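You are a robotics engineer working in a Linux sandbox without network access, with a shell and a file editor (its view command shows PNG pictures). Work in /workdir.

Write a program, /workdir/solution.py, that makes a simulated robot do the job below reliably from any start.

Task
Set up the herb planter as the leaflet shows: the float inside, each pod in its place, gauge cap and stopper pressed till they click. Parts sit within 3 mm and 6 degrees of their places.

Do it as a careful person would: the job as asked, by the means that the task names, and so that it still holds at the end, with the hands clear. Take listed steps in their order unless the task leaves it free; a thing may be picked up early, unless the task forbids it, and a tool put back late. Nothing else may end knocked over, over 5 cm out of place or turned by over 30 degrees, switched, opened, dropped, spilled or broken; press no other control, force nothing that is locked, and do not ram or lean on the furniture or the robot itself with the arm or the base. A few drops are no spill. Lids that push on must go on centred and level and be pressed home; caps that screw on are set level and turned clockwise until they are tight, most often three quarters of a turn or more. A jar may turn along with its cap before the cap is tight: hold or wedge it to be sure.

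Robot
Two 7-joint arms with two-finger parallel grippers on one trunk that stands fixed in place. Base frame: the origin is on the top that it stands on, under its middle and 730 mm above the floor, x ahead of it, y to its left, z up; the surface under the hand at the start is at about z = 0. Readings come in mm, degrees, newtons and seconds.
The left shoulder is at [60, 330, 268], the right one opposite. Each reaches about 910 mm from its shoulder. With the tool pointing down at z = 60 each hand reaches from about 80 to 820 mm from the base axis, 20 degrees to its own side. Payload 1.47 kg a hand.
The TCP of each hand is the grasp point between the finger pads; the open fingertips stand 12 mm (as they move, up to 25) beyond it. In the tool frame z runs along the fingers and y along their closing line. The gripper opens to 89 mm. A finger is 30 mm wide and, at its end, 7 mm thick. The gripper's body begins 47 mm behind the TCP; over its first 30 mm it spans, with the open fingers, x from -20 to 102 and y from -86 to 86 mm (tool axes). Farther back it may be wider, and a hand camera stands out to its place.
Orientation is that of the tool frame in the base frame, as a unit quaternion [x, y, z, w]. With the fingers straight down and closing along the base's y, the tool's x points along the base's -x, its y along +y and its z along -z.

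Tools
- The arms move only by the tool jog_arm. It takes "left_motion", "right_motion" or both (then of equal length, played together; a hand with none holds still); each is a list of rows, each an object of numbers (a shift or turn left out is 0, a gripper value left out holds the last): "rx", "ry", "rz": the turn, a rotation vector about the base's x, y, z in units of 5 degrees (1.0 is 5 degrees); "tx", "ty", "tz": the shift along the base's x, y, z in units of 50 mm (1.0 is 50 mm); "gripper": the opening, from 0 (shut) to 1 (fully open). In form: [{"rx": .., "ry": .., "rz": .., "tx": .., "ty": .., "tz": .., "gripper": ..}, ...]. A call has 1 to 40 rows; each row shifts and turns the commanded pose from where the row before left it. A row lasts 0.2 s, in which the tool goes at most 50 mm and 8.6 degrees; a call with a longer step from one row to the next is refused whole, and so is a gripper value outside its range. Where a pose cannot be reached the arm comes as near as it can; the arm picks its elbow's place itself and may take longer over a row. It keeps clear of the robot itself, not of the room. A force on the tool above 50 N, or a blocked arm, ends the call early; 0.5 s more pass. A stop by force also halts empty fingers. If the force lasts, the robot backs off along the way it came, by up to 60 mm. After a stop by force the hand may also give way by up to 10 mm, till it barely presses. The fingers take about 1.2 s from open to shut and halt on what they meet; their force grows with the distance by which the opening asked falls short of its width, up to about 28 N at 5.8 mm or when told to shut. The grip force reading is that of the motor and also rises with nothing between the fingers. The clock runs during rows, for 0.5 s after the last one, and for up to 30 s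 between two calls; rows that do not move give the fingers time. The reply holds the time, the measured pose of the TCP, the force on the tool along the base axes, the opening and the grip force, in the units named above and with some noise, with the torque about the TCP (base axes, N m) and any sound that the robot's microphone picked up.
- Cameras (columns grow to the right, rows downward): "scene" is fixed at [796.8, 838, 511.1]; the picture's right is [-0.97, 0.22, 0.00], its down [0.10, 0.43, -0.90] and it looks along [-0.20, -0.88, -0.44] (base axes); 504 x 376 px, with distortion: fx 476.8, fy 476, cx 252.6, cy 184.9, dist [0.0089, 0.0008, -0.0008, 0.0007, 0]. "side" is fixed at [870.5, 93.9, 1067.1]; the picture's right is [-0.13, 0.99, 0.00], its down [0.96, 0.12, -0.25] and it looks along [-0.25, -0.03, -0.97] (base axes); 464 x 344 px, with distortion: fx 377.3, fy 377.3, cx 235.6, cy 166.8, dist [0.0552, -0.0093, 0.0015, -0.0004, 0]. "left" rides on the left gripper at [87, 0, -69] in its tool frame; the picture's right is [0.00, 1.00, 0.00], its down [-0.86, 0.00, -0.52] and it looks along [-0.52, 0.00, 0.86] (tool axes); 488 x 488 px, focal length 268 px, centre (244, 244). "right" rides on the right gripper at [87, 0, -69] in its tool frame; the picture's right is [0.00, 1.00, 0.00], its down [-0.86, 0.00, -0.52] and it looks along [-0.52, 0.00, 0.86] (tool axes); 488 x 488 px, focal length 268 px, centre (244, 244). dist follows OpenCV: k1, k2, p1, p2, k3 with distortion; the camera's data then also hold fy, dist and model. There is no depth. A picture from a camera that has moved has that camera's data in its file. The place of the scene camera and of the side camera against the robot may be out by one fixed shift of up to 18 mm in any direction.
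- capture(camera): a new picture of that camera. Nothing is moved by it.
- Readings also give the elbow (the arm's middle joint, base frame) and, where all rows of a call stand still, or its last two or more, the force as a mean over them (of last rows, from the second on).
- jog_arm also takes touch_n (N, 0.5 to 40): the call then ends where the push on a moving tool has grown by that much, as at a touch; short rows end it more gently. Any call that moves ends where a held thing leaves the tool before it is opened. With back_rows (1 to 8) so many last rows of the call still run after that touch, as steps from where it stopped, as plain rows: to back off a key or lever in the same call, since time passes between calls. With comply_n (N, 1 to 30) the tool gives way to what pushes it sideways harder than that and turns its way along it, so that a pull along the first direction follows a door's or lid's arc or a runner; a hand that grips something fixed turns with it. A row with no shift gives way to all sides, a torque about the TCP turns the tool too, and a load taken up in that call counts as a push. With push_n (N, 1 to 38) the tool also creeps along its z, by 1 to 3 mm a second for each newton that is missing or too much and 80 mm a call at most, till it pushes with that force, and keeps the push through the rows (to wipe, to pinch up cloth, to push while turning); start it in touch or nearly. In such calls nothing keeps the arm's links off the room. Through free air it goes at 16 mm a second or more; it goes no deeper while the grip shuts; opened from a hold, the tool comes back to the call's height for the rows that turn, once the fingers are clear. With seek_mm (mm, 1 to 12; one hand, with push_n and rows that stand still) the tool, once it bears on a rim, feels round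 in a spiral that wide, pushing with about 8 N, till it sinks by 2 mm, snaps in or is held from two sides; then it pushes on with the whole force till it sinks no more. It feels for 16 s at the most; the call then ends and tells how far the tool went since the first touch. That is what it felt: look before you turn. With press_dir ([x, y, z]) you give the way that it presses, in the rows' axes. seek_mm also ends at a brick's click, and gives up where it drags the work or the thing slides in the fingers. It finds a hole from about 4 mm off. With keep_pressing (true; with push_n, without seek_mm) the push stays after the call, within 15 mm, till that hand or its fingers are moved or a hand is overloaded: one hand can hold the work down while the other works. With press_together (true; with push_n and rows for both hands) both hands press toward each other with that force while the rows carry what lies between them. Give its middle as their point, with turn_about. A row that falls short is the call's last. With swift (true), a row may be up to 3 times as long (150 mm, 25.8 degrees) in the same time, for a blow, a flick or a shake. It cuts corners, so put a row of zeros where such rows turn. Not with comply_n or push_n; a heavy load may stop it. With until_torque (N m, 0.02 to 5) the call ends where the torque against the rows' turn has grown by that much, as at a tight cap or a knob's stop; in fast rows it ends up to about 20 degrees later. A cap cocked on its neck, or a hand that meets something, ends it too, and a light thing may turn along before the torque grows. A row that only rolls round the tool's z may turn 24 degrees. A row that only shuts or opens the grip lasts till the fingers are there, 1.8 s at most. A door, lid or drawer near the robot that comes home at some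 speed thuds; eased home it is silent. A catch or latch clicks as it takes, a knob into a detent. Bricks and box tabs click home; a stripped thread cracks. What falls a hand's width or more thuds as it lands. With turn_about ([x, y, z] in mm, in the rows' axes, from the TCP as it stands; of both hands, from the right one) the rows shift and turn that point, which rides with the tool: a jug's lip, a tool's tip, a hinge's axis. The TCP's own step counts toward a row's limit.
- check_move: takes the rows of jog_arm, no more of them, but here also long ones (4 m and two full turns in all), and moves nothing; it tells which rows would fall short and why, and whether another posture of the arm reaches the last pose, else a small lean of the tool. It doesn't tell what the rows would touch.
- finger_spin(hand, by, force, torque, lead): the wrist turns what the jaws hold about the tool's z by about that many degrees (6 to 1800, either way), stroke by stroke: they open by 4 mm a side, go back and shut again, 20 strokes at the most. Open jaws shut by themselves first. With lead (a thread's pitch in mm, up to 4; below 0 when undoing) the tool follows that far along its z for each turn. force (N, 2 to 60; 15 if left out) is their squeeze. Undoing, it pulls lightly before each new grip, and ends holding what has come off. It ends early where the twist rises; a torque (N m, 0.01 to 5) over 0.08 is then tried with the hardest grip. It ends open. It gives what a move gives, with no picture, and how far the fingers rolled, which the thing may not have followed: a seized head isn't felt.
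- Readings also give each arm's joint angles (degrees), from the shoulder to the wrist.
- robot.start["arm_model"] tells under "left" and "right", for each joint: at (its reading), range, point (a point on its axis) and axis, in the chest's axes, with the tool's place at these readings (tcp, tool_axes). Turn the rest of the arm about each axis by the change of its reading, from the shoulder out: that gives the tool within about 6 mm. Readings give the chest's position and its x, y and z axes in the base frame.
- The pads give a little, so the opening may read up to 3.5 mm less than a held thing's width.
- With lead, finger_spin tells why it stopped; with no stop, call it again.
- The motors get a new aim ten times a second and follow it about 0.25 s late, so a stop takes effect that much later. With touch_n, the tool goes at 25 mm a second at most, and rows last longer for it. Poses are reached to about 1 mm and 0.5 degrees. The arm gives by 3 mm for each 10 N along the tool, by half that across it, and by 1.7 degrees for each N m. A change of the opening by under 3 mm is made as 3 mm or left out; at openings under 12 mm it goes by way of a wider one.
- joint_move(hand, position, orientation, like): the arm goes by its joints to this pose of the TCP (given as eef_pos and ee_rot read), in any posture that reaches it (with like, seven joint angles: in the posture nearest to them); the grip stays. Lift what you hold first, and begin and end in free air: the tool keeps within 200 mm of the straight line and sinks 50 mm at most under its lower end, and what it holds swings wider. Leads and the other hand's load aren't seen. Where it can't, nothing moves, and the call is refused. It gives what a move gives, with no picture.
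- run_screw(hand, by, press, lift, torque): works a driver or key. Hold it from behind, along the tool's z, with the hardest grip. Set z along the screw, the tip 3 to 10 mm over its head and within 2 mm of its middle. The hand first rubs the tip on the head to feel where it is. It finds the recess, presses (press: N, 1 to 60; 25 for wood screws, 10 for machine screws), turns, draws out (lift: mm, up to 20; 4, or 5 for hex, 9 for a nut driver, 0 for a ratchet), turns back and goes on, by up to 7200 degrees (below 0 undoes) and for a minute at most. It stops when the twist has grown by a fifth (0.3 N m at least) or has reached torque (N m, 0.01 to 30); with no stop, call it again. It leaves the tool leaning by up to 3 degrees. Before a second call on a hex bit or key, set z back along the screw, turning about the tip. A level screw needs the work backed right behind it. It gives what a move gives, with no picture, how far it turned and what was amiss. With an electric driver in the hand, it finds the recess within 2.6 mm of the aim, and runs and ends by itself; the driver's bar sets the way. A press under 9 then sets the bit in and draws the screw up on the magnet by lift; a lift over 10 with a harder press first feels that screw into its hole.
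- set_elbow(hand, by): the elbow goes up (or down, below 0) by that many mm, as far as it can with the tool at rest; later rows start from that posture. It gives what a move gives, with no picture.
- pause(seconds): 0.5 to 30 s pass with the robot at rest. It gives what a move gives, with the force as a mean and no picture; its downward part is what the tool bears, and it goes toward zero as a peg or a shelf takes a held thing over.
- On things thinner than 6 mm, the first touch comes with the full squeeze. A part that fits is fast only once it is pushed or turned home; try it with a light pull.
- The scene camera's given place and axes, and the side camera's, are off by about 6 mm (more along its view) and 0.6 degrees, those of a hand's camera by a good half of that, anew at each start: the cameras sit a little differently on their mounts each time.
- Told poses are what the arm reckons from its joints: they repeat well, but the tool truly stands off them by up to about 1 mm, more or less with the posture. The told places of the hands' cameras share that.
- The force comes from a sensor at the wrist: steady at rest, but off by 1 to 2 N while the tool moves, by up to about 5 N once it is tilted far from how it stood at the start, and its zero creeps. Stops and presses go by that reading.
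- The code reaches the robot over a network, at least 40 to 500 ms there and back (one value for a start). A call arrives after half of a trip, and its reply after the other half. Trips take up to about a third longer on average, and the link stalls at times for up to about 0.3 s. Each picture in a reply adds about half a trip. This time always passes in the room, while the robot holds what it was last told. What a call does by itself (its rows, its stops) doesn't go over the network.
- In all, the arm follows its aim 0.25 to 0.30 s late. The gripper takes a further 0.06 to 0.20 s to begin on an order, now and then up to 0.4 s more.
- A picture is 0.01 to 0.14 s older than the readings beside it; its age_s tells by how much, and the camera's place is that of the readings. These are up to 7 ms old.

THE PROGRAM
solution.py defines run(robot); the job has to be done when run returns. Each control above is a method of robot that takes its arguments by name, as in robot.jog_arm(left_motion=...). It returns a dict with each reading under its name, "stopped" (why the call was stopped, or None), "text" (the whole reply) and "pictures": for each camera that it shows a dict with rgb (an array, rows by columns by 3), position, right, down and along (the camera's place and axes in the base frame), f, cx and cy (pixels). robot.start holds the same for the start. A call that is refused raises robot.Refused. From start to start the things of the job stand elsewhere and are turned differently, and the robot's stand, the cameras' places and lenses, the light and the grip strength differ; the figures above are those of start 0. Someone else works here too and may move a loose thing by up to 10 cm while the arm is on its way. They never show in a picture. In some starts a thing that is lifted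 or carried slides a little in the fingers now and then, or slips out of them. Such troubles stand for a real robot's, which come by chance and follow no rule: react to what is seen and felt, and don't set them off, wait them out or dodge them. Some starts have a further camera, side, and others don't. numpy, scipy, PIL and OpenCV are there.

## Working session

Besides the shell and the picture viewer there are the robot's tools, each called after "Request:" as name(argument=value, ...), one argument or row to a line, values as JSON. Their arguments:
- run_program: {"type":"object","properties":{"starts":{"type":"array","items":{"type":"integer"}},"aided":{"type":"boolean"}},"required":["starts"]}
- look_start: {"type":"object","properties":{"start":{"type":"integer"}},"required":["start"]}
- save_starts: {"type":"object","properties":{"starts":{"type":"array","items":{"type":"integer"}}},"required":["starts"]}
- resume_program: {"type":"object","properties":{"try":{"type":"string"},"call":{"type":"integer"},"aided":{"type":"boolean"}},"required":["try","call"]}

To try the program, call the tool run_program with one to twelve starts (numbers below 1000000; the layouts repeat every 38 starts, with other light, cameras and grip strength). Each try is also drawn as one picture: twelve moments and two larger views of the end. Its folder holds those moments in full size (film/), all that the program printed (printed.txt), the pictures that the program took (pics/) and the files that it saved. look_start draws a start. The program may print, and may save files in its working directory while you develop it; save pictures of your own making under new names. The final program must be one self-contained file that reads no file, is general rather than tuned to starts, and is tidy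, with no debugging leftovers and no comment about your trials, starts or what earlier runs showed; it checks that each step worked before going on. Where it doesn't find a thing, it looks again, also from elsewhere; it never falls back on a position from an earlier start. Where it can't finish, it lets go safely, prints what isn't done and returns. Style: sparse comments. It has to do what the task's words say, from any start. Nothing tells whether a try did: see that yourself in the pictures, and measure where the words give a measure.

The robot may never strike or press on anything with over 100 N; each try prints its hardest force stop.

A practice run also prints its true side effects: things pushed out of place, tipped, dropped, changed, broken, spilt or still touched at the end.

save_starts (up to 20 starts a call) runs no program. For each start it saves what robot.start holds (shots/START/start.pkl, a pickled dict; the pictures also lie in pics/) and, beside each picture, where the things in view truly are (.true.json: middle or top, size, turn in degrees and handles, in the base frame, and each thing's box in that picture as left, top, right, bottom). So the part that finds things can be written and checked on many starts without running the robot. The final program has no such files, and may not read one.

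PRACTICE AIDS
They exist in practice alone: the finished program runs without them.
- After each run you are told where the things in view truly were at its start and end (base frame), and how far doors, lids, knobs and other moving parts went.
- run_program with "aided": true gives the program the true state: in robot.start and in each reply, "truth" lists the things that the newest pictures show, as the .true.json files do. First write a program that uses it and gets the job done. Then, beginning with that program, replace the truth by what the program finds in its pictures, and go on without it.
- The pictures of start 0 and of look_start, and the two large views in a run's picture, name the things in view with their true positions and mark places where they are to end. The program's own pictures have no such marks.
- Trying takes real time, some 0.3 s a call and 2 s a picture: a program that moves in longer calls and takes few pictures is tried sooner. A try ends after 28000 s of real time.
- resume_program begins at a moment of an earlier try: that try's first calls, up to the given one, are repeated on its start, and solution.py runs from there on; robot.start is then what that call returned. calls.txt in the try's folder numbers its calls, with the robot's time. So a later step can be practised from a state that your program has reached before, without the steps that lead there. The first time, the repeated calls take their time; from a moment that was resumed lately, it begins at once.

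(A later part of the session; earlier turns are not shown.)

```bash
cd /workdir && cat src/a_shapes.py
```

```text
"""Sets up the herb planter: float, deck, gauge cap, stopper, net pots, pods and domes.

The hand cameras find every part by fitting its outline. Lengths are in mm, angles in degrees.
"""
import contextlib
import functools
import itertools
from collections import Counter, namedtuple

import cv2
import numpy as np
from scipy.spatial.transform import Rotation

EX, EY, EZ = np.eye(3)
ALL = np.eye(3)


# ---------------------------------------------------------------- geometry

def unit(v):
    return v / np.maximum(np.linalg.norm(v, axis=-1, keepdims=True), 1e-9)


def turn(rotvec):
    return Rotation.from_rotvec(rotvec, degrees=True).as_matrix()


def turn_of(R):
    return Rotation.from_matrix(R).as_rotvec(degrees=True)


def angle(a, b):
    return np.degrees(np.arccos(np.clip(np.dot(unit(a), unit(b)), -1, 1)))


def swing(a, b):
    """The shortest turn that takes direction a to direction b."""
    axis = np.cross(a, b)
    if np.linalg.norm(axis) < 1e-6:
        axis = np.cross(a, EX if abs(a[0]) < 0.9 else EY)
    return turn(unit(axis) * angle(a, b))


def ramp(x, zero, one):
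    return np.clip((x - zero) / (one - zero), 0, 1)


def grid(*axes):
    return np.stack(np.meshgrid(*axes, indexing='ij'), -1).astype(float)


class Pose:
    def __init__(self, p=(0, 0, 0), R=ALL):
        self.p, self.R = np.array(p, float), np.array(R, float)

    def __matmul__(self, other):
        return Pose(self.apply(other.p), self.R @ other.R)

    @property
    def inverse(self):
        return Pose(-self.p @ self.R, self.R.T)

    @property
    def axis(self):
        return self.R[:, 2]

    def apply(self, X):
        return np.asarray(X, float) @ self.R.T + self.p

    def local(self, X):
        return (np.asarray(X, float) - self.p) @ self.R

    def shifted(self, d):
        return Pose(self.p + d, self.R)

    def turned(self, R, about):
        return Pose(R @ (self.p - about) + about, R @ self.R)


def flat(x, y, z, yaw=0):
    return Pose((x, y, z), turn(EZ * yaw))


def ray_span(origin, rays, low, high):
    """Where rays enter and leave a box, in multiples of their length."""
    inverse = 1 / np.where(abs(rays) < 1e-9, 1e-9, rays)
    a, b = (low - origin) * inverse, (high - origin) * inverse
    return np.minimum(a, b).max(-1), np.maximum(a, b).min(-1)


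class Sweep:
    """A profile of (radius, height, colour of the face that ends there), led round a point or a rectangle."""

    def __init__(self, *profile, at=(0, 0), half=(0, 0), solid=True):
        self.corners = np.array([c[:2] for c in profile], float)
        self.colours = [c[2] if len(c) > 2 else None for c in profile[1:]]
        self.along = unit(np.diff(self.corners, axis=0))
        self.normals = self.along[:, ::-1] * [1, -1]
        self.at, self.half, self.solid = np.array(at, float), np.array(half, float), solid
        reach = self.half + self.corners[:, 0].max()
        self.low = np.r_[self.at - reach, self.corners[:, 1].min()]
        self.high = np.r_[self.at + reach, self.corners[:, 1].max()]
        if solid:
            section = self.corners.copy()
            section[section[:, 0] == 0, 0] = -200
            self.start = np.array([-self.half.min(), self.low[2] - 10])
            self.end = self.corners.max(0) + 10
            cells = grid(*[np.arange(a, b + 1) for a, b in zip(self.start, self.end)])
            self.table = -np.array([[cv2.pointPolygonTest(section.astype('f4'), tuple(c), True) for c in row]
                                    for row in cells], 'f4')

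    def distance(self, X):
        d = abs(X[..., :2] - self.at) - self.half
        radius = np.linalg.norm(np.maximum(d, 0), axis=-1) + np.minimum(d.max(-1), 0)
        place = np.stack([radius, X[..., 2]], -1)
        inside = np.clip(place, self.start, self.end - 1)
        return sample(self.table, (inside - self.start)[..., ::-1]) + np.linalg.norm(place - inside, axis=-1)

    def loop(self, radius, step):
        """Points of the path that the profile is led round, and the outward direction at each."""
        n = 4 * int(np.clip(radius * 1.6 / step, 2, 24))
        a = (np.arange(n) + 0.5) * 2 * np.pi / n
        out = np.c_[np.cos(a), np.sin(a)]
        base, outs = [np.sign(out) * self.half], [out]
        for k, sign in itertools.product((0, 1), (1, -1)):
            run = np.arange(step - self.half[1 - k], self.half[1 - k], 2 * step)
            outs.append(np.tile(np.eye(2)[k] * sign, (len(run), 1)))
            base.append(outs[-1] * self.half + np.outer(run, np.eye(2)[1 - k]))
        return np.pad(np.vstack(base) + self.at, ((0, 0), (0, 1))), np.pad(np.vstack(outs), ((0, 0), (0, 1)))

    def surface(self, step):
        points = [grid(*[np.arange(-h, h + 1, 2 * step) for h in self.half], [self.corners[-1, 1]]).reshape(-1, 3)
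                  [:None if self.half.any() else 0] + np.r_[self.at, 0]]
        for a, b in zip(self.corners, self.corners[1:]):
            for r, z in np.linspace(a, b, int(np.linalg.norm(b - a) / step) + 1, endpoint=False):
                base, out = self.loop(r, step / 2 if self.half.any() else step)
                points.append(base + out * r + EZ * z)
        return np.vstack(points)

    def runs(self, eye, step):
        """Yields edges as (points, tangents, outward directions, inner colour, outer colour) as seen from eye."""
        for k in range(1, len(self.corners) - 1):
            (r, z), before, after = self.corners[k], self.colours[k - 1], self.colours[k]
            base, out = self.loop(r, step)
            X, T = base + out * r + EZ * z, np.cross(EZ, out)
            na, nb, across = (out * v[0] + EZ * v[1] for v in (self.normals[k - 1], self.normals[k],
                                                              self.along[k - 1] + self.along[k]))
            a, b = ((n * (eye - X)).sum(1) > 0 for n in (na, nb))
            if self.along[k] @ self.normals[k - 1] < 0:
                for seen, colour in ((a & ~b, before), (b & ~a, after)):
                    yield X[seen], T[seen], (na + nb)[seen], colour, None
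            if before == 'glass' != after:
                before, after, across = after, before, -across
            if before != after or self.along[k] @ self.along[k - 1] < 0.1:
                yield X[a & b], T[a & b], across[a & b], before, after
        if self.half.any():
            return
        offset = eye - np.r_[self.at, 0]
        for k, ((r, z), (nr, nz)) in enumerate(zip(self.corners, self.normals)):
            cosine = (nr * r + nz * (z - offset[2])) / (nr * np.hypot(*offset[:2]) + 1e-9)
            if nr < 0.05 or abs(cosine) >= 1:
                continue
            n = max(1, int(np.linalg.norm(self.corners[k + 1] - (r, z)) / step))
            rz = (r, z) + np.outer((np.arange(n) + 0.5) / n, self.corners[k + 1] - (r, z))
            for a in np.arctan2(offset[1], offset[0]) + np.array([1, -1]) * np.arccos(cosine):
                out = np.array([np.cos(a), np.sin(a), 0])
                T, O = (np.tile(out * v[0] + EZ * v[1], (n, 1)) for v in (self.along[k], (nr, nz)))
                yield np.r_[self.at, 0] + rz[:, :1] * out + rz[:, 1:] * EZ, T, O, self.colours[k], None


def sample(image, uv, how=cv2.INTER_LINEAR):
    """The image's values at (column, row) places of any array shape."""
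    places = uv.reshape(-1, 2).astype('f4')
    n = len(places)
    places = np.concatenate([places, np.zeros((256 - n % 256, 2), 'f4')]).reshape(-1, 256, 2)
    values = cv2.remap(image, places, None, how, borderMode=cv2.BORDER_REPLICATE)
    return values.reshape(-1, *image.shape[2:])[:n].reshape(uv.shape[:-1] + image.shape[2:])


class Shape:
    def __init__(self, name, *sweeps):
        self.name, self.sweeps = name, sweeps
        self.solids, self.holes = [s for s in sweeps if s.solid], [s for s in sweeps if not s.solid]
        self.low = np.min([s.low for s in self.solids], 0)
        self.high = np.max([s.high for s in self.solids], 0)
        self.middle = (self.low + self.high) / 2
        self.size = np.linalg.norm(self.high - self.middle)
        self.clear = any('glass' in s.colours for s in sweeps)
        self.cloud = np.vstack([s.surface(6) for s in self.solids])

    def distance(self, X):
        within = [s.corners[:, 0].min() - np.linalg.norm(X[..., :2] - s.at, axis=-1) for s in self.holes]
        return np.max([np.min([s.distance(X) for s in self.solids], 0)] + within, 0)

    def blocks(self, origin, rays, near, far):
        """Which rays pass through the shape between these multiples of their length."""
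        enter, leave = ray_span(origin, rays, self.low, self.high)
        enter, leave = np.maximum(enter, near), np.minimum(leave, far)
        hit = enter < leave
        if hit.any():
            t = enter[hit, None] + (leave - enter)[hit, None] * np.linspace(0.02, 0.98, 28)
            hit[hit] = self.distance(origin + rays[hit, None] * t[..., None]).min(1) < -0.35
        return hit

    def edges(self, eye, step):
        """The edges seen from eye: points, tangents, outward directions, colours, and which are mere creases."""
        runs = [run for sweep in self.sweeps for run in sweep.runs(eye, step) if run[3]]
        X, T, O = (np.vstack([run[k] for run in runs]) for k in range(3))
        inner, outer = (np.concatenate([[run[k] or ''] * len(run[0]) for run in runs]) for k in (3, 4))
        before_itself = self.blocks(eye, X - eye + unit(O) * step / 2, 1.01, 3) & (outer == '') & (inner != 'red')
        seen = ~self.blocks(eye, X - eye, 0, 0.99)
        return [values[seen] for values in (X, T, O, inner, before_itself | (inner == outer))]


class Part(Shape):
    """Something to be set in.

    mark: the colour, height and radius of the patch that it is found by.
    tilts: the angles at which it can rest.
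    hold: for setting it in, the fingertips' height on it, its width there and the hand's greatest lean.
    pinch: for turning it over, the height at which it is taken and its width there.
    """

    def __init__(self, name, *sweeps, hold, tilts=(0,), mark=None, pinch=None):
        super().__init__(name, *sweeps)
        self.mark, self.tilts, self.hold, self.pinch = mark, tilts, hold, pinch


class Thing:
    def __init__(self, shape, pose, quality=0.0):
        self.shape, self.pose, self.quality = shape, pose, quality

    @property
    def middle(self):
        return self.pose.apply(self.shape.middle)

    @property
    def tilt(self):
        return angle(self.pose.axis, EZ)

    @property
    def cloud(self):
        return self.pose.apply(self.shape.cloud)

    def at(self, pose):
        return Thing(self.shape, pose)

    def distance(self, X):
        return self.shape.distance(self.pose.local(X))


# ---------------------------------------------------------------- the kit

GAUGE_AT, FILLER_AT, WELLS_AT, RACK_AT = (-108, 22), (-108, -20), ((-52, 0), (18, 0), (88, 0)), (295, 105)
MAT_TOP, RACK_TOP, TANK_FLOOR, TANK_TOP, DECK_TOP = 8, 24, 5, 60, 12


def hole(at, radius, top=DECK_TOP, colour='green'):
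    return Sweep((radius + 3, top), (radius, top, colour), (radius, top - 0.3, colour), (radius + 3, top - 0.3),
                 at=at, solid=False)


def pod(name, colour):
    return Part(name, Sweep((0, 0), (10.5, 0, 'black'), (11.8, 2, 'black'), (16, 39.7, 'black'), (16.4, 39.8, 'black'),
                            (16.5, 63.3, colour), (0, 63.3, colour)),
                Sweep((0, 63), (1.5, 63), (1.5, 72), (12, 74), (12, 78), (0, 78)),
                mark=(colour, 52, 15), tilts=(0, 84), hold=(54, 33, 12), pinch=(51, 33))


MAT = Shape('mat', Sweep((0, 0), (15, 0), (15, MAT_TOP, 'mat'), (0, MAT_TOP, 'mat'), half=(405, 150)))
RACK = Shape('rack', Sweep((0, 0), (1, 0), (1, RACK_TOP, 'wood'), (0, RACK_TOP, 'wood'), at=RACK_AT, half=(89, 24)),
             *[hole(np.add(RACK_AT, (u, 0)), 14, RACK_TOP, 'wood') for u in (-60, 0, 60)])
LEAFLET = Shape('leaflet', Sweep((0, -4), (1, -4), (1, 0), (0, 0, 'white'), at=(0, 148), half=(209, 147)))
TANK = Shape('tank', Sweep((0, 0), (6, 0), (7.9, 3.3), (7.9, TANK_TOP, 'pale'), (4.2, TANK_TOP, 'pale'),
                           (4.2, TANK_FLOOR), (0, TANK_FLOOR), half=(127, 42)))
RING = Shape('ring', Sweep((16.3, 5), (16.3, 15), (13.5, 14, 'white'), (13.5, 5, 'white'), at=GAUGE_AT))
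DECK = Part('deck', Sweep((0, 8), (1, 8), (1, 0), (3.2, 0), (3.2, 8), (8.15, 11.6), (8.2, DECK_TOP, 'green'),
                          (0, DECK_TOP, 'green'), half=(127, 42)),
            Sweep((9, DECK_TOP), (9, 19.5), (5.4, 20, 'green'), (5.4, DECK_TOP, 'black'), at=GAUGE_AT),
            hole(FILLER_AT, 11.5), *[hole(at, 21.4) for at in WELLS_AT], hold=(2.5, 39, 8))
FLOAT = Part('float', Sweep((0, 0), (10.5, 0, 'cream'), (11.9, 1.6, 'cream'), (12, 28.3, 'cream'), (10, 30.3, 'cream'),
                            (2.7, 30.4, 'cream'), (2.85, 77, 'red'), (1.9, 79.4, 'red'), (0, 80, 'red')),
             mark=('cream', 16, 12), tilts=(0, 90), hold=(60, 6, 25), pinch=(22, 24))
CAP = Part('gauge cap', Sweep((0, 0), (13.1, 0.3, 'glass'), (13, 30.4, 'glass'), (13, 32, 'red'), (11.3, 33.8, 'red'),
                              (0, 34, 'red')),
           mark=('red', 32, 8), tilts=(0, 90, 180), hold=(14, 26, 25), pinch=(22, 26))
STOPPER = Part('stopper', Sweep((0, 0), (10, 0, 'blue'), (11.3, 1.3, 'blue'), (11.3, 5.5, 'blue'), (14.7, 5.5, 'blue'),
                                (14.7, 19.3, 'blue'), (13.2, 21, 'blue'), (0, 21, 'blue')),
               mark=('blue', 13, 13), tilts=(0, 90, 180), hold=(8.5, 30, 16), pinch=(11, 30))
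POT = Part('net pot', Sweep((0, 0), (15.3, 0, 'black'), (21.2, 42, 'black'), (27.1, 44.5, 'black'), (27, 44.9, 'black'),
                            (21.5, 45.5, 'black'), (20.4, 55, 'black'), (18.2, 55, 'black'), (13.5, 4), (0, 4)),
           mark=('black', 38, 21), tilts=(0, 75, 180), hold=(47, 42, 8), pinch=(44, 54))
DOME = Part('dome', Sweep((23, 0), (25.5, 0, 'glass'), (25.1, 4, 'glass'), (25.4, 36, 'glass'), (22.7, 43, 'glass'),
                          (18, 46.8, 'glass'), (9.4, 50.2, 'glass'), (0, 51, 'glass')),
            mark=('glass', 26, 22), tilts=(0, 90, 180), hold=(14, 50, 25), pinch=(24, 50))
PODS = [pod('basil pod', 'purple'), pod('mint pod', 'yellow'), pod('thyme pod', 'orange')]
TOPS = {MAT: MAT_TOP, RACK: RACK_TOP, TANK: TANK_FLOOR, DECK: DECK_TOP}

# Where a part sits on the tank; how far above that it begins to pass what it fits into or over; and
# how far above that it is caught, so that it can be let go.
Step = namedtuple('Step', 'part at height entry caught')
DECK_STEP = 1


def assembly(pods):
    return [Step(FLOAT, GAUGE_AT, TANK_FLOOR, 10, 6), Step(DECK, (0, 0), 52, 26, 4.5),
            Step(CAP, GAUGE_AT, 64, 21, 4.5), Step(STOPPER, FILLER_AT, 58, 6, 3),
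            *[Step(POT, at, 22, 42, 12) for at in WELLS_AT],
            *[Step(part, at, 26, 51, 12) for part, at in zip(pods, WELLS_AT)],
            *[Step(DOME, at, 67, 37, 5) for at in WELLS_AT]]
```

```bash
cd /workdir && cat src/c_arms.py; cat dev/clean.py; cat dev/wrap.py; cat build.sh
```

```text
# ---------------------------------------------------------------- the arms

OPEN, ELBOW_STRAIGHT = 89, 0.72


class Setback(Exception):
    """A step went wrong in a way that a fresh look and another try may mend."""


def heading(v):
    return np.degrees(np.arctan2(v[..., 1], v[..., 0]))


def wrap(degrees):
    return (degrees + 180) % 360 - 180


def attitude(yaw, lean=0):
    """Fingers down and the camera on the side toward yaw; a lean points the fingers toward that side."""
    return turn(EZ * yaw) @ turn(EY * -lean) @ turn(EX * 180)


class Chain:
    """An arm's kinematics, for many postures at once, in radians."""

    def __init__(self, model, chest):
        self.zero, self.range = np.radians(model['at']), np.radians(model['range'])
        self.points, self.axes = chest.apply(model['point']), unit(np.array(model['axis'])) @ chest.R.T
        self.tool = chest @ Pose(model['tcp'], Rotation.from_matrix(np.array(model['tool_axes']).T).as_matrix())
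        self.skews = np.array([np.cross(ALL, axis) for axis in self.axes])

    def forward(self, q):
        d = (q - self.zero)[..., None, None]
        turns = ALL + np.sin(d) * self.skews + (1 - np.cos(d)) * (self.skews @ self.skews)
        R, shift, points, axes = np.tile(ALL, (len(q), 1, 1)), 0, [], []
        for k in range(7):
            points.append(R @ self.points[k] + shift)
            axes.append(R @ self.axes[k])
            R = R @ turns[:, k]
            shift = points[-1] - R @ self.points[k]
        return R @ self.tool.p + shift, R @ self.tool.R, np.stack(points, 1), np.stack(axes, 1)

    def inverse(self, poses, q, rounds, ease=np.ones(7)):
        """The postures nearest to q for these poses, and which of them are sound."""
        p, R, ease = np.array([pose.p for pose in poses]), np.array([pose.R for pose in poses]), np.array(ease)
        for _ in range(rounds):
            p0, R0, points, axes = self.forward(q)
            miss = np.c_[(p - p0) / 300, Rotation.from_matrix(R @ R0.transpose(0, 2, 1)).as_rotvec()]
            J = np.concatenate([np.cross(axes, p0[:, None] - points) / 300, axes], 2) * ease[:, None]
            step = (J @ np.linalg.solve(J.transpose(0, 2, 1) @ J + 1e-4 * np.eye(6), miss[..., None]))[..., 0] * ease
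            q = q + step * np.minimum(1, 0.3 / (abs(step).max(1, keepdims=True) + 1e-9))
        free = ((q > self.range[:, 0] + 0.08) & (q < self.range[:, 1] - 0.08)).all(1)
        return q, free & (np.linalg.norm(miss, axis=1) < 3e-3) & (q[:, 3] > ELBOW_STRAIGHT)

    def links(self, q):
        """The tool's poses, and the middles of balls, 58 mm in radius, that stand for shoulder, forearm and wrist."""
        p, R, points, axes = self.forward(q)
        shoulder = [points[:, 1] + axes[:, 1] * side for side in (-90, 90)]
        forearm = list(np.linspace(points[:, 3], points[:, 4], 5))
        return [Pose(*pose) for pose in zip(p, R)], np.vstack([*shoulder, *forearm, p - R[..., 2] * 235])


class Arm:
    def __init__(self, robot, readings, side):
        self.robot, self.readings, self.side = robot, readings, side
        self.mirror = 1 if side == 'right' else -1
        chest = Pose(readings['chest position'], Rotation.from_matrix(np.array(readings['chest axes']).T).as_matrix())
        self.chain, self.camera = Chain(readings['arm_model'][side], chest), Camera()
        self.shoulder, self.clicked = self.chain.points[0], False
        self.rest = Pose((400, -450 * self.mirror, 290), attitude(0, 10))

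    def reading(self, name):
        return np.array(self.readings[f'{self.side}_{name}'], float)

    @property
    def pose(self):
        return Pose(self.reading('eef_pos'), Rotation.from_quat(self.reading('ee_rot')).as_matrix())

    @property
    def joints(self):
        return np.radians(self.reading('joint angles'))

    @property
    def width(self):
        return float(self.reading('gripper_width'))

    def twist(self, pose):
        """How far the camera's side is turned from pointing away from the shoulder."""
        return wrap(heading(pose.R[:, 1]) + 90 - heading(pose.p - self.shoulder))

    def postures(self, poses):
        """The plainest postures; the shoulder stays turned inward, which keeps its housing off the leaflet."""
        seeds = [(np.radians(max(15, self.mirror * heading(pose.p - self.shoulder))), 0.5, 0, 1.4, 0, 1.2,
                  -self.mirror * np.radians(self.twist(pose))) for pose in poses]
        q, sound = self.chain.inverse(poses, np.array(seeds), 30, ease=(0.3, 1, 1, 1, 1, 1, 1))
        return q, sound & np.array([self.mirror * pose.p[1] < 260 for pose in poses])

    def leg(self, start, end, pace=1.0):
        """The poses of a straight move, one for each row; the wrist turns the way that keeps it off its stop."""
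        spin = self.twist(end) - self.twist(start) + heading(end.p - self.shoulder) - heading(start.p - self.shoulder)
        rest = turn_of(turn(EZ * -spin) @ end.R @ start.R.T)
        length = max(np.linalg.norm(end.p - start.p) / 45, (abs(spin) + np.linalg.norm(rest)) / 8) / pace
        n = int(np.ceil(length + 0.01))
        return [Pose(start.p + (end.p - start.p) * t, turn(EZ * spin * t) @ turn(rest * t) @ start.R)
                for t in np.arange(1, n + 1) / n]

    def track(self, q, stops):
        """The postures along straight moves through the stops, or None where the arm could not follow."""
        postures = [q[None]]
        for start, end in zip(stops, stops[1:]):
            for pose in self.leg(start, end):
                q, sound = self.chain.inverse([pose], postures[-1], 4)
                if not sound[0]:
                    return None
                postures.append(q)
        return np.vstack(postures)

    def call(self, control, **arguments):
        try:
            reply = getattr(self.robot, control)(**arguments)
        except self.robot.Refused as refusal:
            raise Setback(f'{control} was refused: {refusal}') from None
        self.readings.update(reply)
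        self.clicked |= 'snap' in str(reply.get('heard'))
        return reply

    def jog(self, rows, **options):
        return self.call('jog_arm', **{self.side + '_motion': rows}, **options)['stopped']

    def rows(self, stops, pace):
        rows, last = [], self.pose
        for stop in stops:
            for pose in self.leg(last, stop, pace):
                step = np.r_[(pose.p - last.p) / 50, turn_of(pose.R @ last.R.T) / 5]
                rows.append(dict(zip(('tx', 'ty', 'tz', 'rx', 'ry', 'rz'), step.tolist())))
                last = pose
            rows.append({'tz': 0.0})
        return rows

    def move(self, *stops, pace=1.0, within=2):
        for _ in range(3):
            rows = self.rows(stops, pace) + [{'tz': 0.0}]
            for k in range(0, len(rows), 40):
                if self.jog(rows[k:k + 40]):
                    raise Setback(f'the {self.side} arm stopped: {self.readings["stopped"]}')
            stops = stops[-1:]
            if np.linalg.norm(self.pose.p - stops[0].p) < within:
                return
        raise Setback(f'the {self.side} arm fell short')

    def feel(self, stop, force, pace):
        """Moves toward a pose until something is touched, and tells whether it was."""
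        stopped = self.jog(self.rows([stop], pace)[:40], touch_n=force)
        if stopped and 'left the tool' in stopped:
            raise Setback('the load has slipped out')
        return bool(stopped)

    def push(self, force):
        """Presses down; the direction makes up for the arm's uneven give, which would drag the work sideways."""
        way = unit(-EZ - 0.4 * unit((self.pose.p - self.shoulder) * (1, 1, 0)))
        self.jog([{'tz': 0.0}] * 8, push_n=force, press_dir=way.tolist())

    def grip(self, width):
        if abs(width - self.width) > 1.5:
            self.jog([{'gripper': float(np.clip(width / OPEN, 0, 1))}])
            self.jog([{'tz': 0.0}])

    def repose(self, pose):
        """Goes to a pose in free air by the joints, ending in the plainest posture."""
        q = np.degrees(self.postures([pose])[0][0])
        if self.call('joint_move', hand=self.side, position=pose.p.tolist(), like=q.tolist(),
                     orientation=Rotation.from_matrix(pose.R).as_quat().tolist())['stopped']:
            raise Setback(f'the {self.side} arm stopped: {self.readings["stopped"]}')

    def look(self):
        data = self.call('capture', camera=self.side)['pictures'][self.side]
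        return Picture(data, self.camera, self.pose, self.width)
exec(open('/workdir/dev/off.py').read())
class Clean:
    """Pictures of a run without the dev wrapper, with the cameras calibrated anew."""
    def __init__(s,run):
        s.F={int(os.path.basename(f).split('_')[0]):f for f in glob.glob(f'/workdir/runs/{run}/pics/*.png') if not os.path.basename(f).startswith('000')}
        s.N=sorted(s.F); s.cams={'left':Camera(),'right':Camera()}
        C=[s.pic(n) for n in s.N[:22]]; S=C[:12]
        for h,c in s.cams.items(): balance(c,[p for p in S if p.hand==h])
        sc=s.sc=Scene(); sc.find_mat(S); sc.leaflet=find_leaflet(S); sc.tank=sc.find_tank(S); deck=sc.find_deck(S,[MAT_TOP]); sc.loose=[deck]
        for h,c in s.cams.items(): calibrate(c,[p for p in C if p.hand==h],[sc.tank,deck],sc.things)
        sc.mat=fit(sc.mat,C,FLAT); sc.rack=Thing(RACK,sc.mat.pose); sc.table=find_table(C,sc.mat,sc.leaflet); sc.loose=[]
    def pic(s,n,width=89):
        h='left' if 'left' in s.F[n] else 'right'; p=pngpic(s.F[n],s.cams[h],width); p.hand=h; p.n=n; return p
def flip(t): return t.at(t.pose.turned(turn(turn(EZ*heading(t.pose.axis))@EY*180),t.middle))


# ================= development wrapper (never part of the final program)
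import pickle, time, functools as _ft
np.set_printoptions(precision=1, suppress=True, linewidth=200)
_S = dict(n=0, tag='', job=None, truth=[], t0=time.time()); _LOG = []; _F = open('trace.txt', 'w')
_N = {'float': 'float', 'deck': 'deck', 'net pot': 'net pot', 'basil pod': 'purple', 'mint pod': 'yellow', 'thyme pod': 'orange', 'dome': 'dome', 'gauge cap': 'gauge', 'stopper': 'stopper', 'tank': 'tank'}
def _say(*a):
    print('%4d' % _S['n'], *a, file=_F, flush=True)
def _terr(t):
    c = [np.array(x['centre']) for x in _S['truth'] if _N.get(t.shape.name, '?') in x['name']]
    if not c: return ''
    d = min((t.middle - x for x in c), key=np.linalg.norm); return 'err%s' % d
def _th(t): return '%s@%s t%.0f q%.2f %s' % (t.shape.name, t.middle, t.tilt, t.quality, _terr(t))
def _snap(sc): return [(t.shape.name, t.pose.p.copy(), t.pose.R.copy(), t.quality, 'loose' if t in sc.loose else 'fixed') for t in sc.things + [sc.mat] if t]
_call = Arm.call
def _c(self, control, **kw):
    _S['n'] += 1; r = _call(self, control, **kw)
    if r.get('truth') and control == 'capture':
        names = {x['name'] for x in r['truth']}; _S['truth'] = r['truth'] + [x for x in _S['truth'] if x['name'] not in names]
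    if control == 'capture':
        j = _S['job']; h = j.holding
        _LOG.append(dict(n=_S['n'], hand=self.side, tool=(self.pose.p, self.pose.R), width=self.width, tag=_S['tag'], truth=r.get('truth'), mount=(self.camera.mount.p, self.camera.mount.R), cast=self.camera.cast, scene=_snap(j.scene), load=h and (h[1].load.shape.name, h[1].load.pose.p, h[1].load.pose.R)))
    elif r.get('stopped') or r.get('heard') or 'push_n' in kw:
        _say('   ', control, {k: v for k, v in kw.items() if k in ('touch_n', 'push_n', 'seek_mm')}, self.pose.p - (_S['place'].p if _S.get('place') else 0), 'F', self.reading('wrist_force'), 'w%.1f' % self.width, str(r.get('stopped')).replace('the force on the tool changed by as much as was asked', 'touch').split('; the comm')[0][:110], r.get('heard') or '')
    return r
Arm.call = _c
def _wrap(cls, name, before=None, after=None, tag=False):
    f = getattr(cls, name)
    @_ft.wraps(f)
    def g(self, *a, **k):
        old = _S['tag']
        if tag: _S['tag'] = name
        if before: before(self, *a, **k)
        try: r = f(self, *a, **k)
        except Setback as e:
            if name == 'act': _say('SETBACK', e)
            raise
        finally: _S['tag'] = old
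        if after: after(self, r, *a, **k)
        return r
    setattr(cls, name, g)
def _dump(j, *a):
    pickle.dump(_LOG, open('meta.pkl', 'wb')); pickle.dump(_MV, open('moves.pkl', 'wb'))
def _adv(j, k):
    _dump(j); _say('== step', k, j.scene.steps[k].part.name, 't=%.0f real %.0f cpu %.0f' % (j.arms[0].readings['t'], time.time() - _S['t0'], time.process_time()))
_wrap(Job, 'advance', _adv, tag=True)
_wrap(Job, 'get_bearings', None, lambda j, r: _say('bearings', [(a.camera.mount.p, turn_of(a.camera.mount.R)) for a in j.arms], *['\n       ' + _th(t) for t in j.scene.things]), tag=True)
_wrap(Job, 'recover', lambda j: _say('recover'), lambda j, r: _say('stock', *['\n       ' + _th(t) for t in j.scene.loose]), tag=True)
def _take(j, t, tr, P):
    pl = j.planner(t); g = tr.grip
    _say('take', _th(t), tr.arm.side, 'lean %.0f->%.0f twist %.0f->%.0f gap %.0f' % (angle(g.pose.axis, -EZ), angle(tr.place.axis, -EZ), tr.arm.twist(g.pose), tr.arm.twist(tr.place), pl.gaps(g.pose, g.opening, pl.clouds).min()), '' if tr.final else 'to %s t%.0f' % (tr.goal.middle, tr.goal.tilt))
_wrap(Job, 'take', _take, lambda j, r, t, tr, P: _say('    held w%.1f' % tr.arm.width, j.holding[1].load.pose.p - tr.grip.load.pose.p, 'q', np.degrees(tr.arm.joints).round()), tag=True)
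def _cl0(j): _S['l0'] = j.holding[1].load
def _cl1(j, r):
    a, g = j.holding; _say('    load q%.2f' % g.load.quality, 'd', g.load.pose.p - _S['l0'].pose.p, 'turn', turn_of(g.load.pose.R @ _S['l0'].pose.R.T), _terr(g.load.at(a.pose @ g.load.pose)))
_wrap(Job, 'check_load', _cl0, _cl1)
def _mp(sc, f): _say('    planter q%.2f' % f.quality, 'd', f.pose.p - sc.planter.pose.p, '%.2f' % turn_of(f.pose.R @ sc.planter.pose.R.T)[2], _terr(f)[:-1].rsplit(' ', 1)[0])
_wrap(Scene, 'move_planter', _mp)
def _lg(j):
    a, g = j.holding; k = _S.get('k'); t = g.load.at(a.pose @ g.load.pose)
    _say('    let go', t.pose.p - (j.scene.seat(k).pose.p if k is not None else 0), 'tilt %.1f' % t.tilt)
_wrap(Job, 'let_go', _lg)
_wrap(Job, 'set_in', lambda j, k, p: _S.update(k=k), lambda j, r, k, p: _S.update(k=None), tag=True)
_wrap(Job, 'set_down', lambda j, g: _S.update(k=None), tag=True)
_fit = fit
def fit(*a, **k):
    r = _fit(*a, **k)
    if _S['tag'] == 'confirm' and r.shape is not _S['job'].scene.planter.shape:
        s = _S['job'].scene.seat(_S['ck']); _say('    confirm q%.2f' % r.quality, r.middle - s.middle, 'tilt %.1f' % r.tilt, _terr(s))
    return r
_wrap(Job, 'confirm', lambda j, k: _S.update(ck=k), lambda j, r, k: r or _say('NOT SEATED'), tag=True)
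_wrap(Job, 'press', None, lambda j, r, k: _say('    pressed', j.clicked), tag=True)
_wrap(Job, 'survey', tag=True)
_wrap(Job, 'act')
_wrap(Job, 'inspect', lambda j: _say('== inspect'))
def _fi0(j, step, place): _S['place'] = place
_wrap(Job, 'feel_in', _fi0, lambda j, r, s, p: (_S.update(place=None), r or _say('NOT IN')))
_MV = []
def _mv0(a, *s, **k): _S['p0'] = a.pose.p
_wrap(Arm, 'move', _mv0, lambda a, r, *s, **k: _MV.append((_S['n'], a.side, _S['p0'], s[-1].p, a.pose.p, turn_of(a.pose.R @ s[-1].R.T))))
def _rf0(sc, P): _S['before'] = list(sc.loose)
def _rf1(sc, r, P):
    for t in _S['before']:
        if t not in sc.loose: _say('    GONE', _th(t))
    for t in sc.loose:
        if t not in _S['before']: _say('    NEW', _th(t))
_wrap(Scene, 'refresh', _rf0, _rf1)
_wrap(Job, '__init__', lambda j, r: _S.update(job=j))
_run = run
def run(robot):
    np.random.seed(1)
    try: _run(robot)
    finally:
        _dump(None); j = _S['job']; _say('end t=%.0f real %.0f cpu %.0f' % (j.arms[0].readings['t'], time.time() - _S['t0'], time.process_time()))
#!/bin/sh
# ./build.sh [dev [DROP_P SEED]]
cd /workdir; cat src/[a-z]_*.py > solution.py
[ -n "$1" ] && cat dev/wrap.py >> solution.py
[ -n "$2" ] && { echo "DROP_P, SEED = $2, $3" >> solution.py; cat dev/drop.py >> solution.py; }
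wc -l solution.py
```

```bash
cd /workdir && cat src/b_vision.py; ls runs | tail -12; cat runs/028_start613/printed.txt
```

```text
# ---------------------------------------------------------------- the gripper's shape

def fingertip(width):
    """How far the fingertips stand beyond the TCP at this opening."""
    return float(np.interp(width, (0, 20, 40, 60, 75, 89), (23.7, 24.2, 23.2, 20.3, 16.6, 11.6)))


@functools.lru_cache(maxsize=256)
def gripper_boxes(width):
    """Low and high corners, in the tool frame, of boxes that make up the hand; the fingers come first."""
    tip, w = fingertip(width), width / 2
    link = np.interp(width, (0, 30, 60, 89), (51, 64, 75, 85))
    one_side = [((-15, w, tip - 8), (15, w + 7, tip)), ((-15, w, tip - 40), (15, w + 13, tip - 8)),
                ((-14, w, tip - 54), (14, w + 19, tip - 38)), ((-9, w, tip - 66), (9, (w + 19 + link) / 2, tip - 50)),
                ((-9, w, -82), (9, link, tip - 60))]
    boxes = []
    for (x0, y0, z0), (x1, y1, z1) in one_side:
        boxes += [((x0, y0, z0), (x1, y1, z1)), ((x0, -y1, z0), (x1, -y0, z1))]
    boxes += [((-27, -50, -85), (27, 50, -47)), ((-36, -50, -150), (36, 50, -85)), ((-58, -18, -121), (-30, 18, -84)),
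              ((36, -14, -125), (80, 14, -88)), ((76, -16, -102), (103, 16, -65)), ((-44, -52, -200), (44, 52, -150))]
    return np.array(boxes, float)


# ---------------------------------------------------------------- pictures

HUES = {'green': (-130, 22, 0.22), 'yellow': (-85, 14, 0.45), 'orange': (-46, 12, 0.55), 'red': (-5, 16, 0.45),
        'purple': (52, 25, 0.25), 'blue': (150, 25, 0.18)}
MAT_CHROMA = np.array([0.155, -0.16])
SLOPE_UNITS = 64
FLAT = (8, 8, 0.01, 0.001, 0.001, 8)
FAIR, FIRM, SURE = 0.27, 0.45, 0.6


class Camera:
    """A hand camera's deviation from its told place, and its colour cast."""

    def __init__(self):
        self.mount, self.cast = Pose(), np.array([0.025, -0.04])


class Picture:
    def __init__(self, data, camera, tool, width):
        self.camera, self.tool, self.width = camera, tool, width
        axes = np.array([data['right'], data['down'], data['along']]).T
        self.told = Pose(data['position'], Rotation.from_matrix(axes).as_matrix())
        self.f, self.centre = data['f'], np.array([data['cx'], data['cy']]) - 0.5
        rgb = np.asarray(data['rgb'], 'f4')
        self.size = np.array(rgb.shape[1::-1])
        smooth = cv2.GaussianBlur(rgb, (0, 0), 0.7)
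        self.slopes = [cv2.Sobel(smooth, cv2.CV_32F, k, 1 - k, scale=SLOPE_UNITS / 8).astype('i2') for k in (1, 0)]
        self.level = cv2.GaussianBlur(rgb.mean(2), (0, 0), 4).astype('u1')
        log = np.log(cv2.GaussianBlur(rgb, (0, 0), 1.0) + 4)
        self.chroma, self.light = (log[..., ::2] - log[..., 1:2]).astype('f2'), log.mean(2).astype('f2')
        self.maps = {}

    @property
    def pose(self):
        return self.told @ self.camera.mount

    def project(self, X):
        Y = self.pose.local(X)
        return self.centre + self.f * Y[..., :2] / np.maximum(Y[..., 2:], 1)

    def hand_depth(self):
        """At half the resolution, how far along its view the camera sees its own hand."""
        if self.maps.get('mount') is not self.camera.mount:
            lens = self.tool.inverse @ self.pose
            uv = grid(np.arange(self.size[1] // 2, self.size[1], 2), np.arange(0, self.size[0], 2))[..., ::-1]
            rays = np.dstack([(uv - self.centre) / self.f, np.ones(uv.shape[:2])]) @ lens.R.T
            depth = np.full(self.size[::-1] // 2, 1e6, 'f4')
            lower = depth[len(depth) - len(rays):]
            for low, high in gripper_boxes(self.width)[:11] + [[-1, -0.3, -1], [1, 0.3, 1]]:
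                enter, leave = ray_span(lens.p, rays, low, high)
                lower[:] = np.where((enter < leave) & (leave > 0), np.minimum(lower, enter), lower)
            depth[int(0.88 * len(depth)):] = 0
            self.maps.update(mount=self.camera.mount, hand=depth)
        return self.maps['hand']

    def shows(self, X, others=()):
        """Which points lie in the frame and are hidden neither by the hand nor by the other things."""
        uv, eye = self.project(X), self.pose.p
        seen = ((uv > 4) & (uv < self.size - 5)).all(-1)
        rays = X[seen] - eye
        free = rays @ self.pose.axis < sample(self.hand_depth(), uv[seen] / 2, cv2.INTER_NEAREST)
        for other in others:
            if not other.shape.clear:
                free &= ~other.shape.blocks(other.pose.local(eye), rays @ other.pose.R, 0, 0.99)
        seen[seen] = free
        return seen

    def likeness(self, colour, uv):
        """From 0 to 1, how well the picture matches a colour at these places."""
        if colour not in self.maps:
            a, b = (self.chroma - self.camera.cast.astype('f4')).transpose(2, 0, 1)
            hue, strength, light = np.degrees(np.arctan2(b, a)), np.hypot(a, b), self.light.astype('f4')
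            brown = (a * MAT_CHROMA[0] + b * MAT_CHROMA[1]) / (MAT_CHROMA @ MAT_CHROMA)
            if colour in HUES:
                middle, spread, least = HUES[colour]
                off = abs((hue - middle + 180) % 360 - 180)
                like = ramp(off, 1.6 * spread, 0.7 * spread) * ramp(strength, 0.7 * least, 1.25 * least)
            elif colour == 'black':
                like = ramp(light + 0.5 * np.clip(brown, 0, 1), 5.0, 3.3) * ramp(strength, 0.7, 0.4)
            elif colour == 'white':
                like = ramp(strength, 0.16, 0.07) * ramp(light, 4.0, 4.8)
            elif colour == 'pale':
                like = ramp(strength, 0.32, 0.05) * ramp(light, 3.8, 5.2)
            elif colour == 'glass':
                like = ramp(brown, 1.0, 0.45) * ramp(strength, 0.35, 0.25) * ramp(light, 3.3, 3.9)
            elif colour == 'cream':
                like = ramp(np.hypot(a - 0.03, (b + 0.15) / 2), 0.13, 0.05) * ramp(light, 3.6, 4.4)
            elif colour == 'mat':
                like = ramp(np.hypot(a - MAT_CHROMA[0], b - MAT_CHROMA[1]), 0.10, 0.05)
            else:
                like = ramp(abs(hue + 58), 22, 12) * ramp(strength, 0.24, 0.30)
            self.maps[colour] = (like * 255).astype('u1')
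        return sample(self.maps[colour], uv) / 255


def colour_at(pictures, colour, X, others=()):
    """The mean likeness to a colour at points in space, over the pictures that show them."""
    total, count = np.zeros(X.shape[:-1]), np.zeros(X.shape[:-1])
    for picture in pictures:
        seen = picture.shows(X, others)
        total[seen] += picture.likeness(colour, picture.project(X[seen]))
        count += seen
    return total / np.maximum(count, 1), count


class Outline:
    """The edges of a thing that a picture should show."""

    def __init__(self, thing, picture, others=(), spacing=3.0):
        self.picture, shape, pose = picture, thing.shape, thing.pose
        eye = pose.local(picture.pose.p)
        step = spacing * np.linalg.norm(eye - shape.middle) / picture.f
        X, T, O, inner, crease = shape.edges(eye, step)
        keep = picture.shows(pose.apply(X), others)
        self.X, self.inner, self.crease = pose.apply(X[keep]), inner[keep], crease[keep]
        self.uv = picture.project(self.X)
        tangent, outward = (picture.project(self.X + V[keep] @ pose.R.T * 0.1) - self.uv for V in (T, O))
        self.normal = unit(tangent[:, ::-1] * [1, -1])
        self.normal *= np.where((self.normal * outward).sum(1) < 0, -1, 1)[:, None]
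        self.faint = np.where(np.isin(self.inner, ('glass', 'yellow', '')), 0.018, 0.04)[:, None]

    def evidence(self, uv, how=cv2.INTER_LINEAR):
        """For places (edge point, trial): the contrast across the edge, and how much it looks like this edge."""
        picture, normal = self.picture, self.normal[:, None]
        gx, gy = (sample(slope, uv, how) / np.float32(SLOPE_UNITS) for slope in picture.slopes)
        across = ((gx * normal[..., :1] + gy * normal[..., 1:]) ** 2).mean(-1)
        aligned = across / ((gx ** 2 + gy ** 2).mean(-1) + 1e-6)
        relative = across / (sample(picture.level, uv) + 20.0) ** 2
        like = np.where(self.crease[:, None], 0.35, np.ones(across.shape))
        for colour in set(self.inner) - {''}:
            own = (self.inner == colour) & ~self.crease
            inside, outside = (picture.likeness(colour, uv[own] + normal[own] * s) for s in (-2.2, 2.2))
            like[own] = np.clip(0.1 + 0.3 * inside + 1.8 * (inside - outside), 0.08, 1)
        return np.sqrt(across), relative / (relative + self.faint ** 2) * aligned ** 2 * like

    def peaks(self, reach):
        """Offsets along the normals at which the picture has edges, and the weight of each."""
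        steps = np.arange(-reach - 1, reach + 1.1, 0.5)
        contrast, weight = self.evidence(self.uv[:, None] + self.normal[:, None] * steps[:, None], cv2.INTER_CUBIC)
        before, here, after = contrast[:, :-2], contrast[:, 1:-1], contrast[:, 2:]
        strongest = cv2.dilate(contrast, np.ones((1, 13), 'u1'))[:, 1:-1] if len(contrast) else here
        top = (here > before) & (here >= after)
        fine = np.clip(0.25 * (after - before) / np.maximum(2 * here - before - after, 1e-6), -0.3, 0.3)
        return steps[1:-1] + fine, weight[:, 1:-1] * top * np.minimum(1, 1.6 * here / (strongest + 1e-6)) ** 2

    def motion(self, about):
        """How each edge point moves along its normal, in pixels, with a shift and a turn about a point."""
        camera = self.picture.pose
        Y = camera.local(self.X)
        g = np.c_[self.normal, -(self.normal * Y[:, :2]).sum(1) / Y[:, 2]] * self.picture.f / Y[:, 2:] @ camera.R.T
        return np.c_[g, np.cross(self.X - about, g) * np.pi / 180]


class Sketch:
    """The clearest edges that one picture shows on a thing, kept as points on it; it can be fitted like a shape."""

    def __init__(self, thing, picture):
        shape, lens = thing.shape, thing.pose.inverse @ picture.pose
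        ridges = cv2.Canny(*picture.slopes, 1.5 * SLOPE_UNITS, 3 * SLOPE_UNITS, L2gradient=True)
        uv = np.argwhere(ridges)[::2, ::-1].astype(float)
        rays = np.c_[(uv - picture.centre) / picture.f, np.ones(len(uv))] @ lens.R.T
        enter, leave = ray_span(lens.p, rays, shape.low - 2, shape.high + 2)
        uv, rays, enter, leave = (values[enter < leave] for values in (uv, rays, enter, leave))
        depths = np.linspace(enter, leave, 60, axis=1)
        gaps = np.maximum(shape.distance(lens.p + rays[:, None] * depths[..., None]), 0)
        X = lens.p + rays * depths[range(len(uv)), gaps.argmin(1), None]
        _, strengths, directions = np.linalg.svd(np.stack([sample(slope, uv) for slope in picture.slopes], 2))
        normal = directions[:, 0]
        O, T = (np.pad(v, ((0, 0), (0, 1))) @ lens.R.T for v in (normal, normal[:, ::-1] * [1, -1]))
        clearness = (strengths[:, 0] - strengths[:, 1]) / SLOPE_UNITS / (sample(picture.level, uv) + 20.0)
        clearness *= (gaps.min(1) < 1.5) & np.all([picture.shows(thing.pose.apply(X + O * s)) for s in (-1, 1)], 0)
        keep = np.argsort(-clearness)[:min(400, (clearness > 0.04).sum())]
        self.middle, self.points, self.directions = shape.middle, X[keep], (T[keep], O[keep])

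    def edges(self, eye, step):
        return self.points, *self.directions, np.full(len(self.points), ''), np.zeros(len(self.points), bool)


def solve(J, offsets, weights, prior, so_far, spreads):
    """The robust step that brings edge points onto picture edges, and how well each point then matches."""
    step = np.zeros(J.shape[1])
    for spread in spreads:
        miss = offsets - (J @ step)[:, None]
        w = weights * np.exp(-0.5 * (miss / spread) ** 2)
        total = w.sum(1)
        pull = (w * miss).sum(1) / (total + 1e-9)
        trust = total / (total + 0.25) / (4 * spread ** 2)
        step += np.linalg.solve((J.T * trust) @ J + np.diag(prior ** -2.0),
                                J.T @ (trust * pull) - (so_far + step) / prior ** 2)
    miss = offsets - (J @ step)[:, None]
    return step, np.minimum(1, (weights * np.exp(-0.5 * (miss / 1.2) ** 2)).sum(1))


def moved(thing, step, frame):
    return thing.pose.turned(turn(frame @ step[3:]), thing.middle).shifted(frame @ step[:3])


def fit(thing, pictures, prior, others=(), frame=ALL, reaches=(5, 3, 2)):
    """Refines a pose; prior gives its spread along and about the frame's axes."""
    thing, prior, total = thing.at(thing.pose), np.maximum(prior, 1e-3), np.zeros(6)
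    for reach in reaches:
        outlines = [o for o in (Outline(thing, picture, others) for picture in pictures) if len(o.X) > 8]
        if not outlines:
            return thing
        J = np.vstack([o.motion(thing.middle) for o in outlines]) @ np.kron(np.eye(2), frame)
        offsets, weights = (np.vstack(part) for part in zip(*[o.peaks(reach + 1) for o in outlines]))
        step, match = solve(J, offsets, weights, prior, total, np.geomspace(reach * 0.5, reach * 0.33, 5))
        thing.pose, total = moved(thing, step, frame), total + step
    crease = np.concatenate([o.crease for o in outlines])
    thing.quality = match[~crease].sum() / ((~crease).sum() + 8)
    return thing


def slide(thing, pictures, shifts, others=(), creases=False):
    """The thing moved by whichever of the shifts lays its outline best on the pictures."""
    score, count = np.zeros(len(shifts)), 8
    for picture in pictures:
        outline = Outline(thing, picture, others, spacing=5.0)
        if len(outline.X) > 4:
            used = ~outline.crease | creases
            score += outline.evidence(picture.project(outline.X[:, None] + shifts))[1][used].sum(0)
            count += used.sum()
    return Thing(thing.shape, thing.pose.shifted(shifts[np.argmax(score)]), score.max() / count)


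def disc(radius, step, frame=ALL):
    side = np.arange(-(radius // step), radius // step + 1) * step
    shifts = grid(side, side, [0]).reshape(-1, 3)
    return shifts[np.linalg.norm(shifts, axis=1) <= radius + 1e-6] @ frame.T


def follow(thing, picture):
    """Where the sketch of a held thing has slid to; the stranger a move, the clearer it has to be."""
    tool = picture.tool
    frame = swing(tool.axis, tool.R @ (-tool.R[2] * (1, 0, 1))) @ tool.R

    def placed(start, prior, doubt):
        found = fit(start, [picture], prior, frame=frame, reaches=(2.5, 1.5))
        return found.quality * picture.shows(found.pose.apply(thing.shape.points)).mean() / doubt, found

    sunk = slide(thing, [picture], np.outer(np.arange(-1, 18, 0.5), frame[:, 2]))
    options = [placed(thing, (0.1, 0.5, 0.1, 0.1, 0.1, 0.1), 1), placed(sunk, (0.3, 0.5, 2, 0.1, 0.3, 0.1), 1.05)]
    if max(worth for worth, _ in options) < SURE:
        shifts = disc(15, 1.5, frame[:, [0, 2, 1]])
        pitched = [thing.at(thing.pose.turned(turn(frame[:, 1] * pitch), tool.apply(EZ * 15)))
                   for pitch in range(-30, 31, 6)]
        rough = sorted((slide(guess, [picture], shifts) for guess in pitched), key=lambda t: -t.quality)
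        options += [placed(start, (2, 0.5, 3, 0.1, 4, 0.1), 1.45) for start in (sunk, *rough[:3])]
    return max(options, key=lambda option: option[0])[1]


def calibrate(camera, pictures, things, others):
    """Finds how the camera sits on its mount, together with the places of things that stand flat."""
    prior = np.r_[[4.0] * 3, [0.5] * 3, np.tile(FLAT, len(things))]
    total = np.zeros(len(prior))
    for reach in (7, 4, 3, 2):
        rows, offsets, weights = [], [], []
        for (k, thing), picture in itertools.product(enumerate(things), pictures):
            outline = Outline(thing, picture, [o for o in others if o is not thing])
            if len(outline.X) > 8:
                J = np.zeros((len(outline.X), len(prior)))
                J[:, :6] = -outline.motion(picture.pose.p) @ np.kron(np.eye(2), picture.pose.R)
                J[:, 6 + 6 * k:12 + 6 * k] = outline.motion(thing.middle)
                for gathered, part in zip((rows, offsets, weights), (J, *outline.peaks(reach + 1))):
                    gathered.append(part)
        step, match = solve(np.vstack(rows), np.vstack(offsets), np.vstack(weights), prior, total,
                            np.geomspace(reach * 0.5, reach * 0.33, 6))
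        total += step
        camera.mount = camera.mount @ Pose(step[:3], turn(step[3:6]))
        for k, thing in enumerate(things):
            thing.pose = moved(thing, step[6 + 6 * k:12 + 6 * k], ALL)
    return match.mean()
027_start27790
027_start4171
027_start48316
027_start561184
027_start70452
027_start9258
028_start609
028_start610
028_start613
028_start615
028_start616
028_start624
Trying again: the left arm stopped: stopped in row 33 (left hand): the held thing left the tool; the commanded pose is now the measured one
Trying again: the gauge cap is not to be seen
Trying again: the gauge cap is not to be seen
Trying again: the gauge cap is not to be seen
Trying again: the gauge cap is not to be seen
Trying again: the gauge cap is not to be seen
Trying again: the gauge cap is not to be seen
Trying again: the gauge cap is not to be seen
Trying again: the gauge cap is not to be seen
Trying again: the gauge cap is not to be seen
Not done: gauge cap not in place, stopper not in place, net pot not in place, net pot not in place, net pot not in place, basil pod not in place, mint pod not in place, thyme pod not in place, dome not in place, dome not in place, dome not in place
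```

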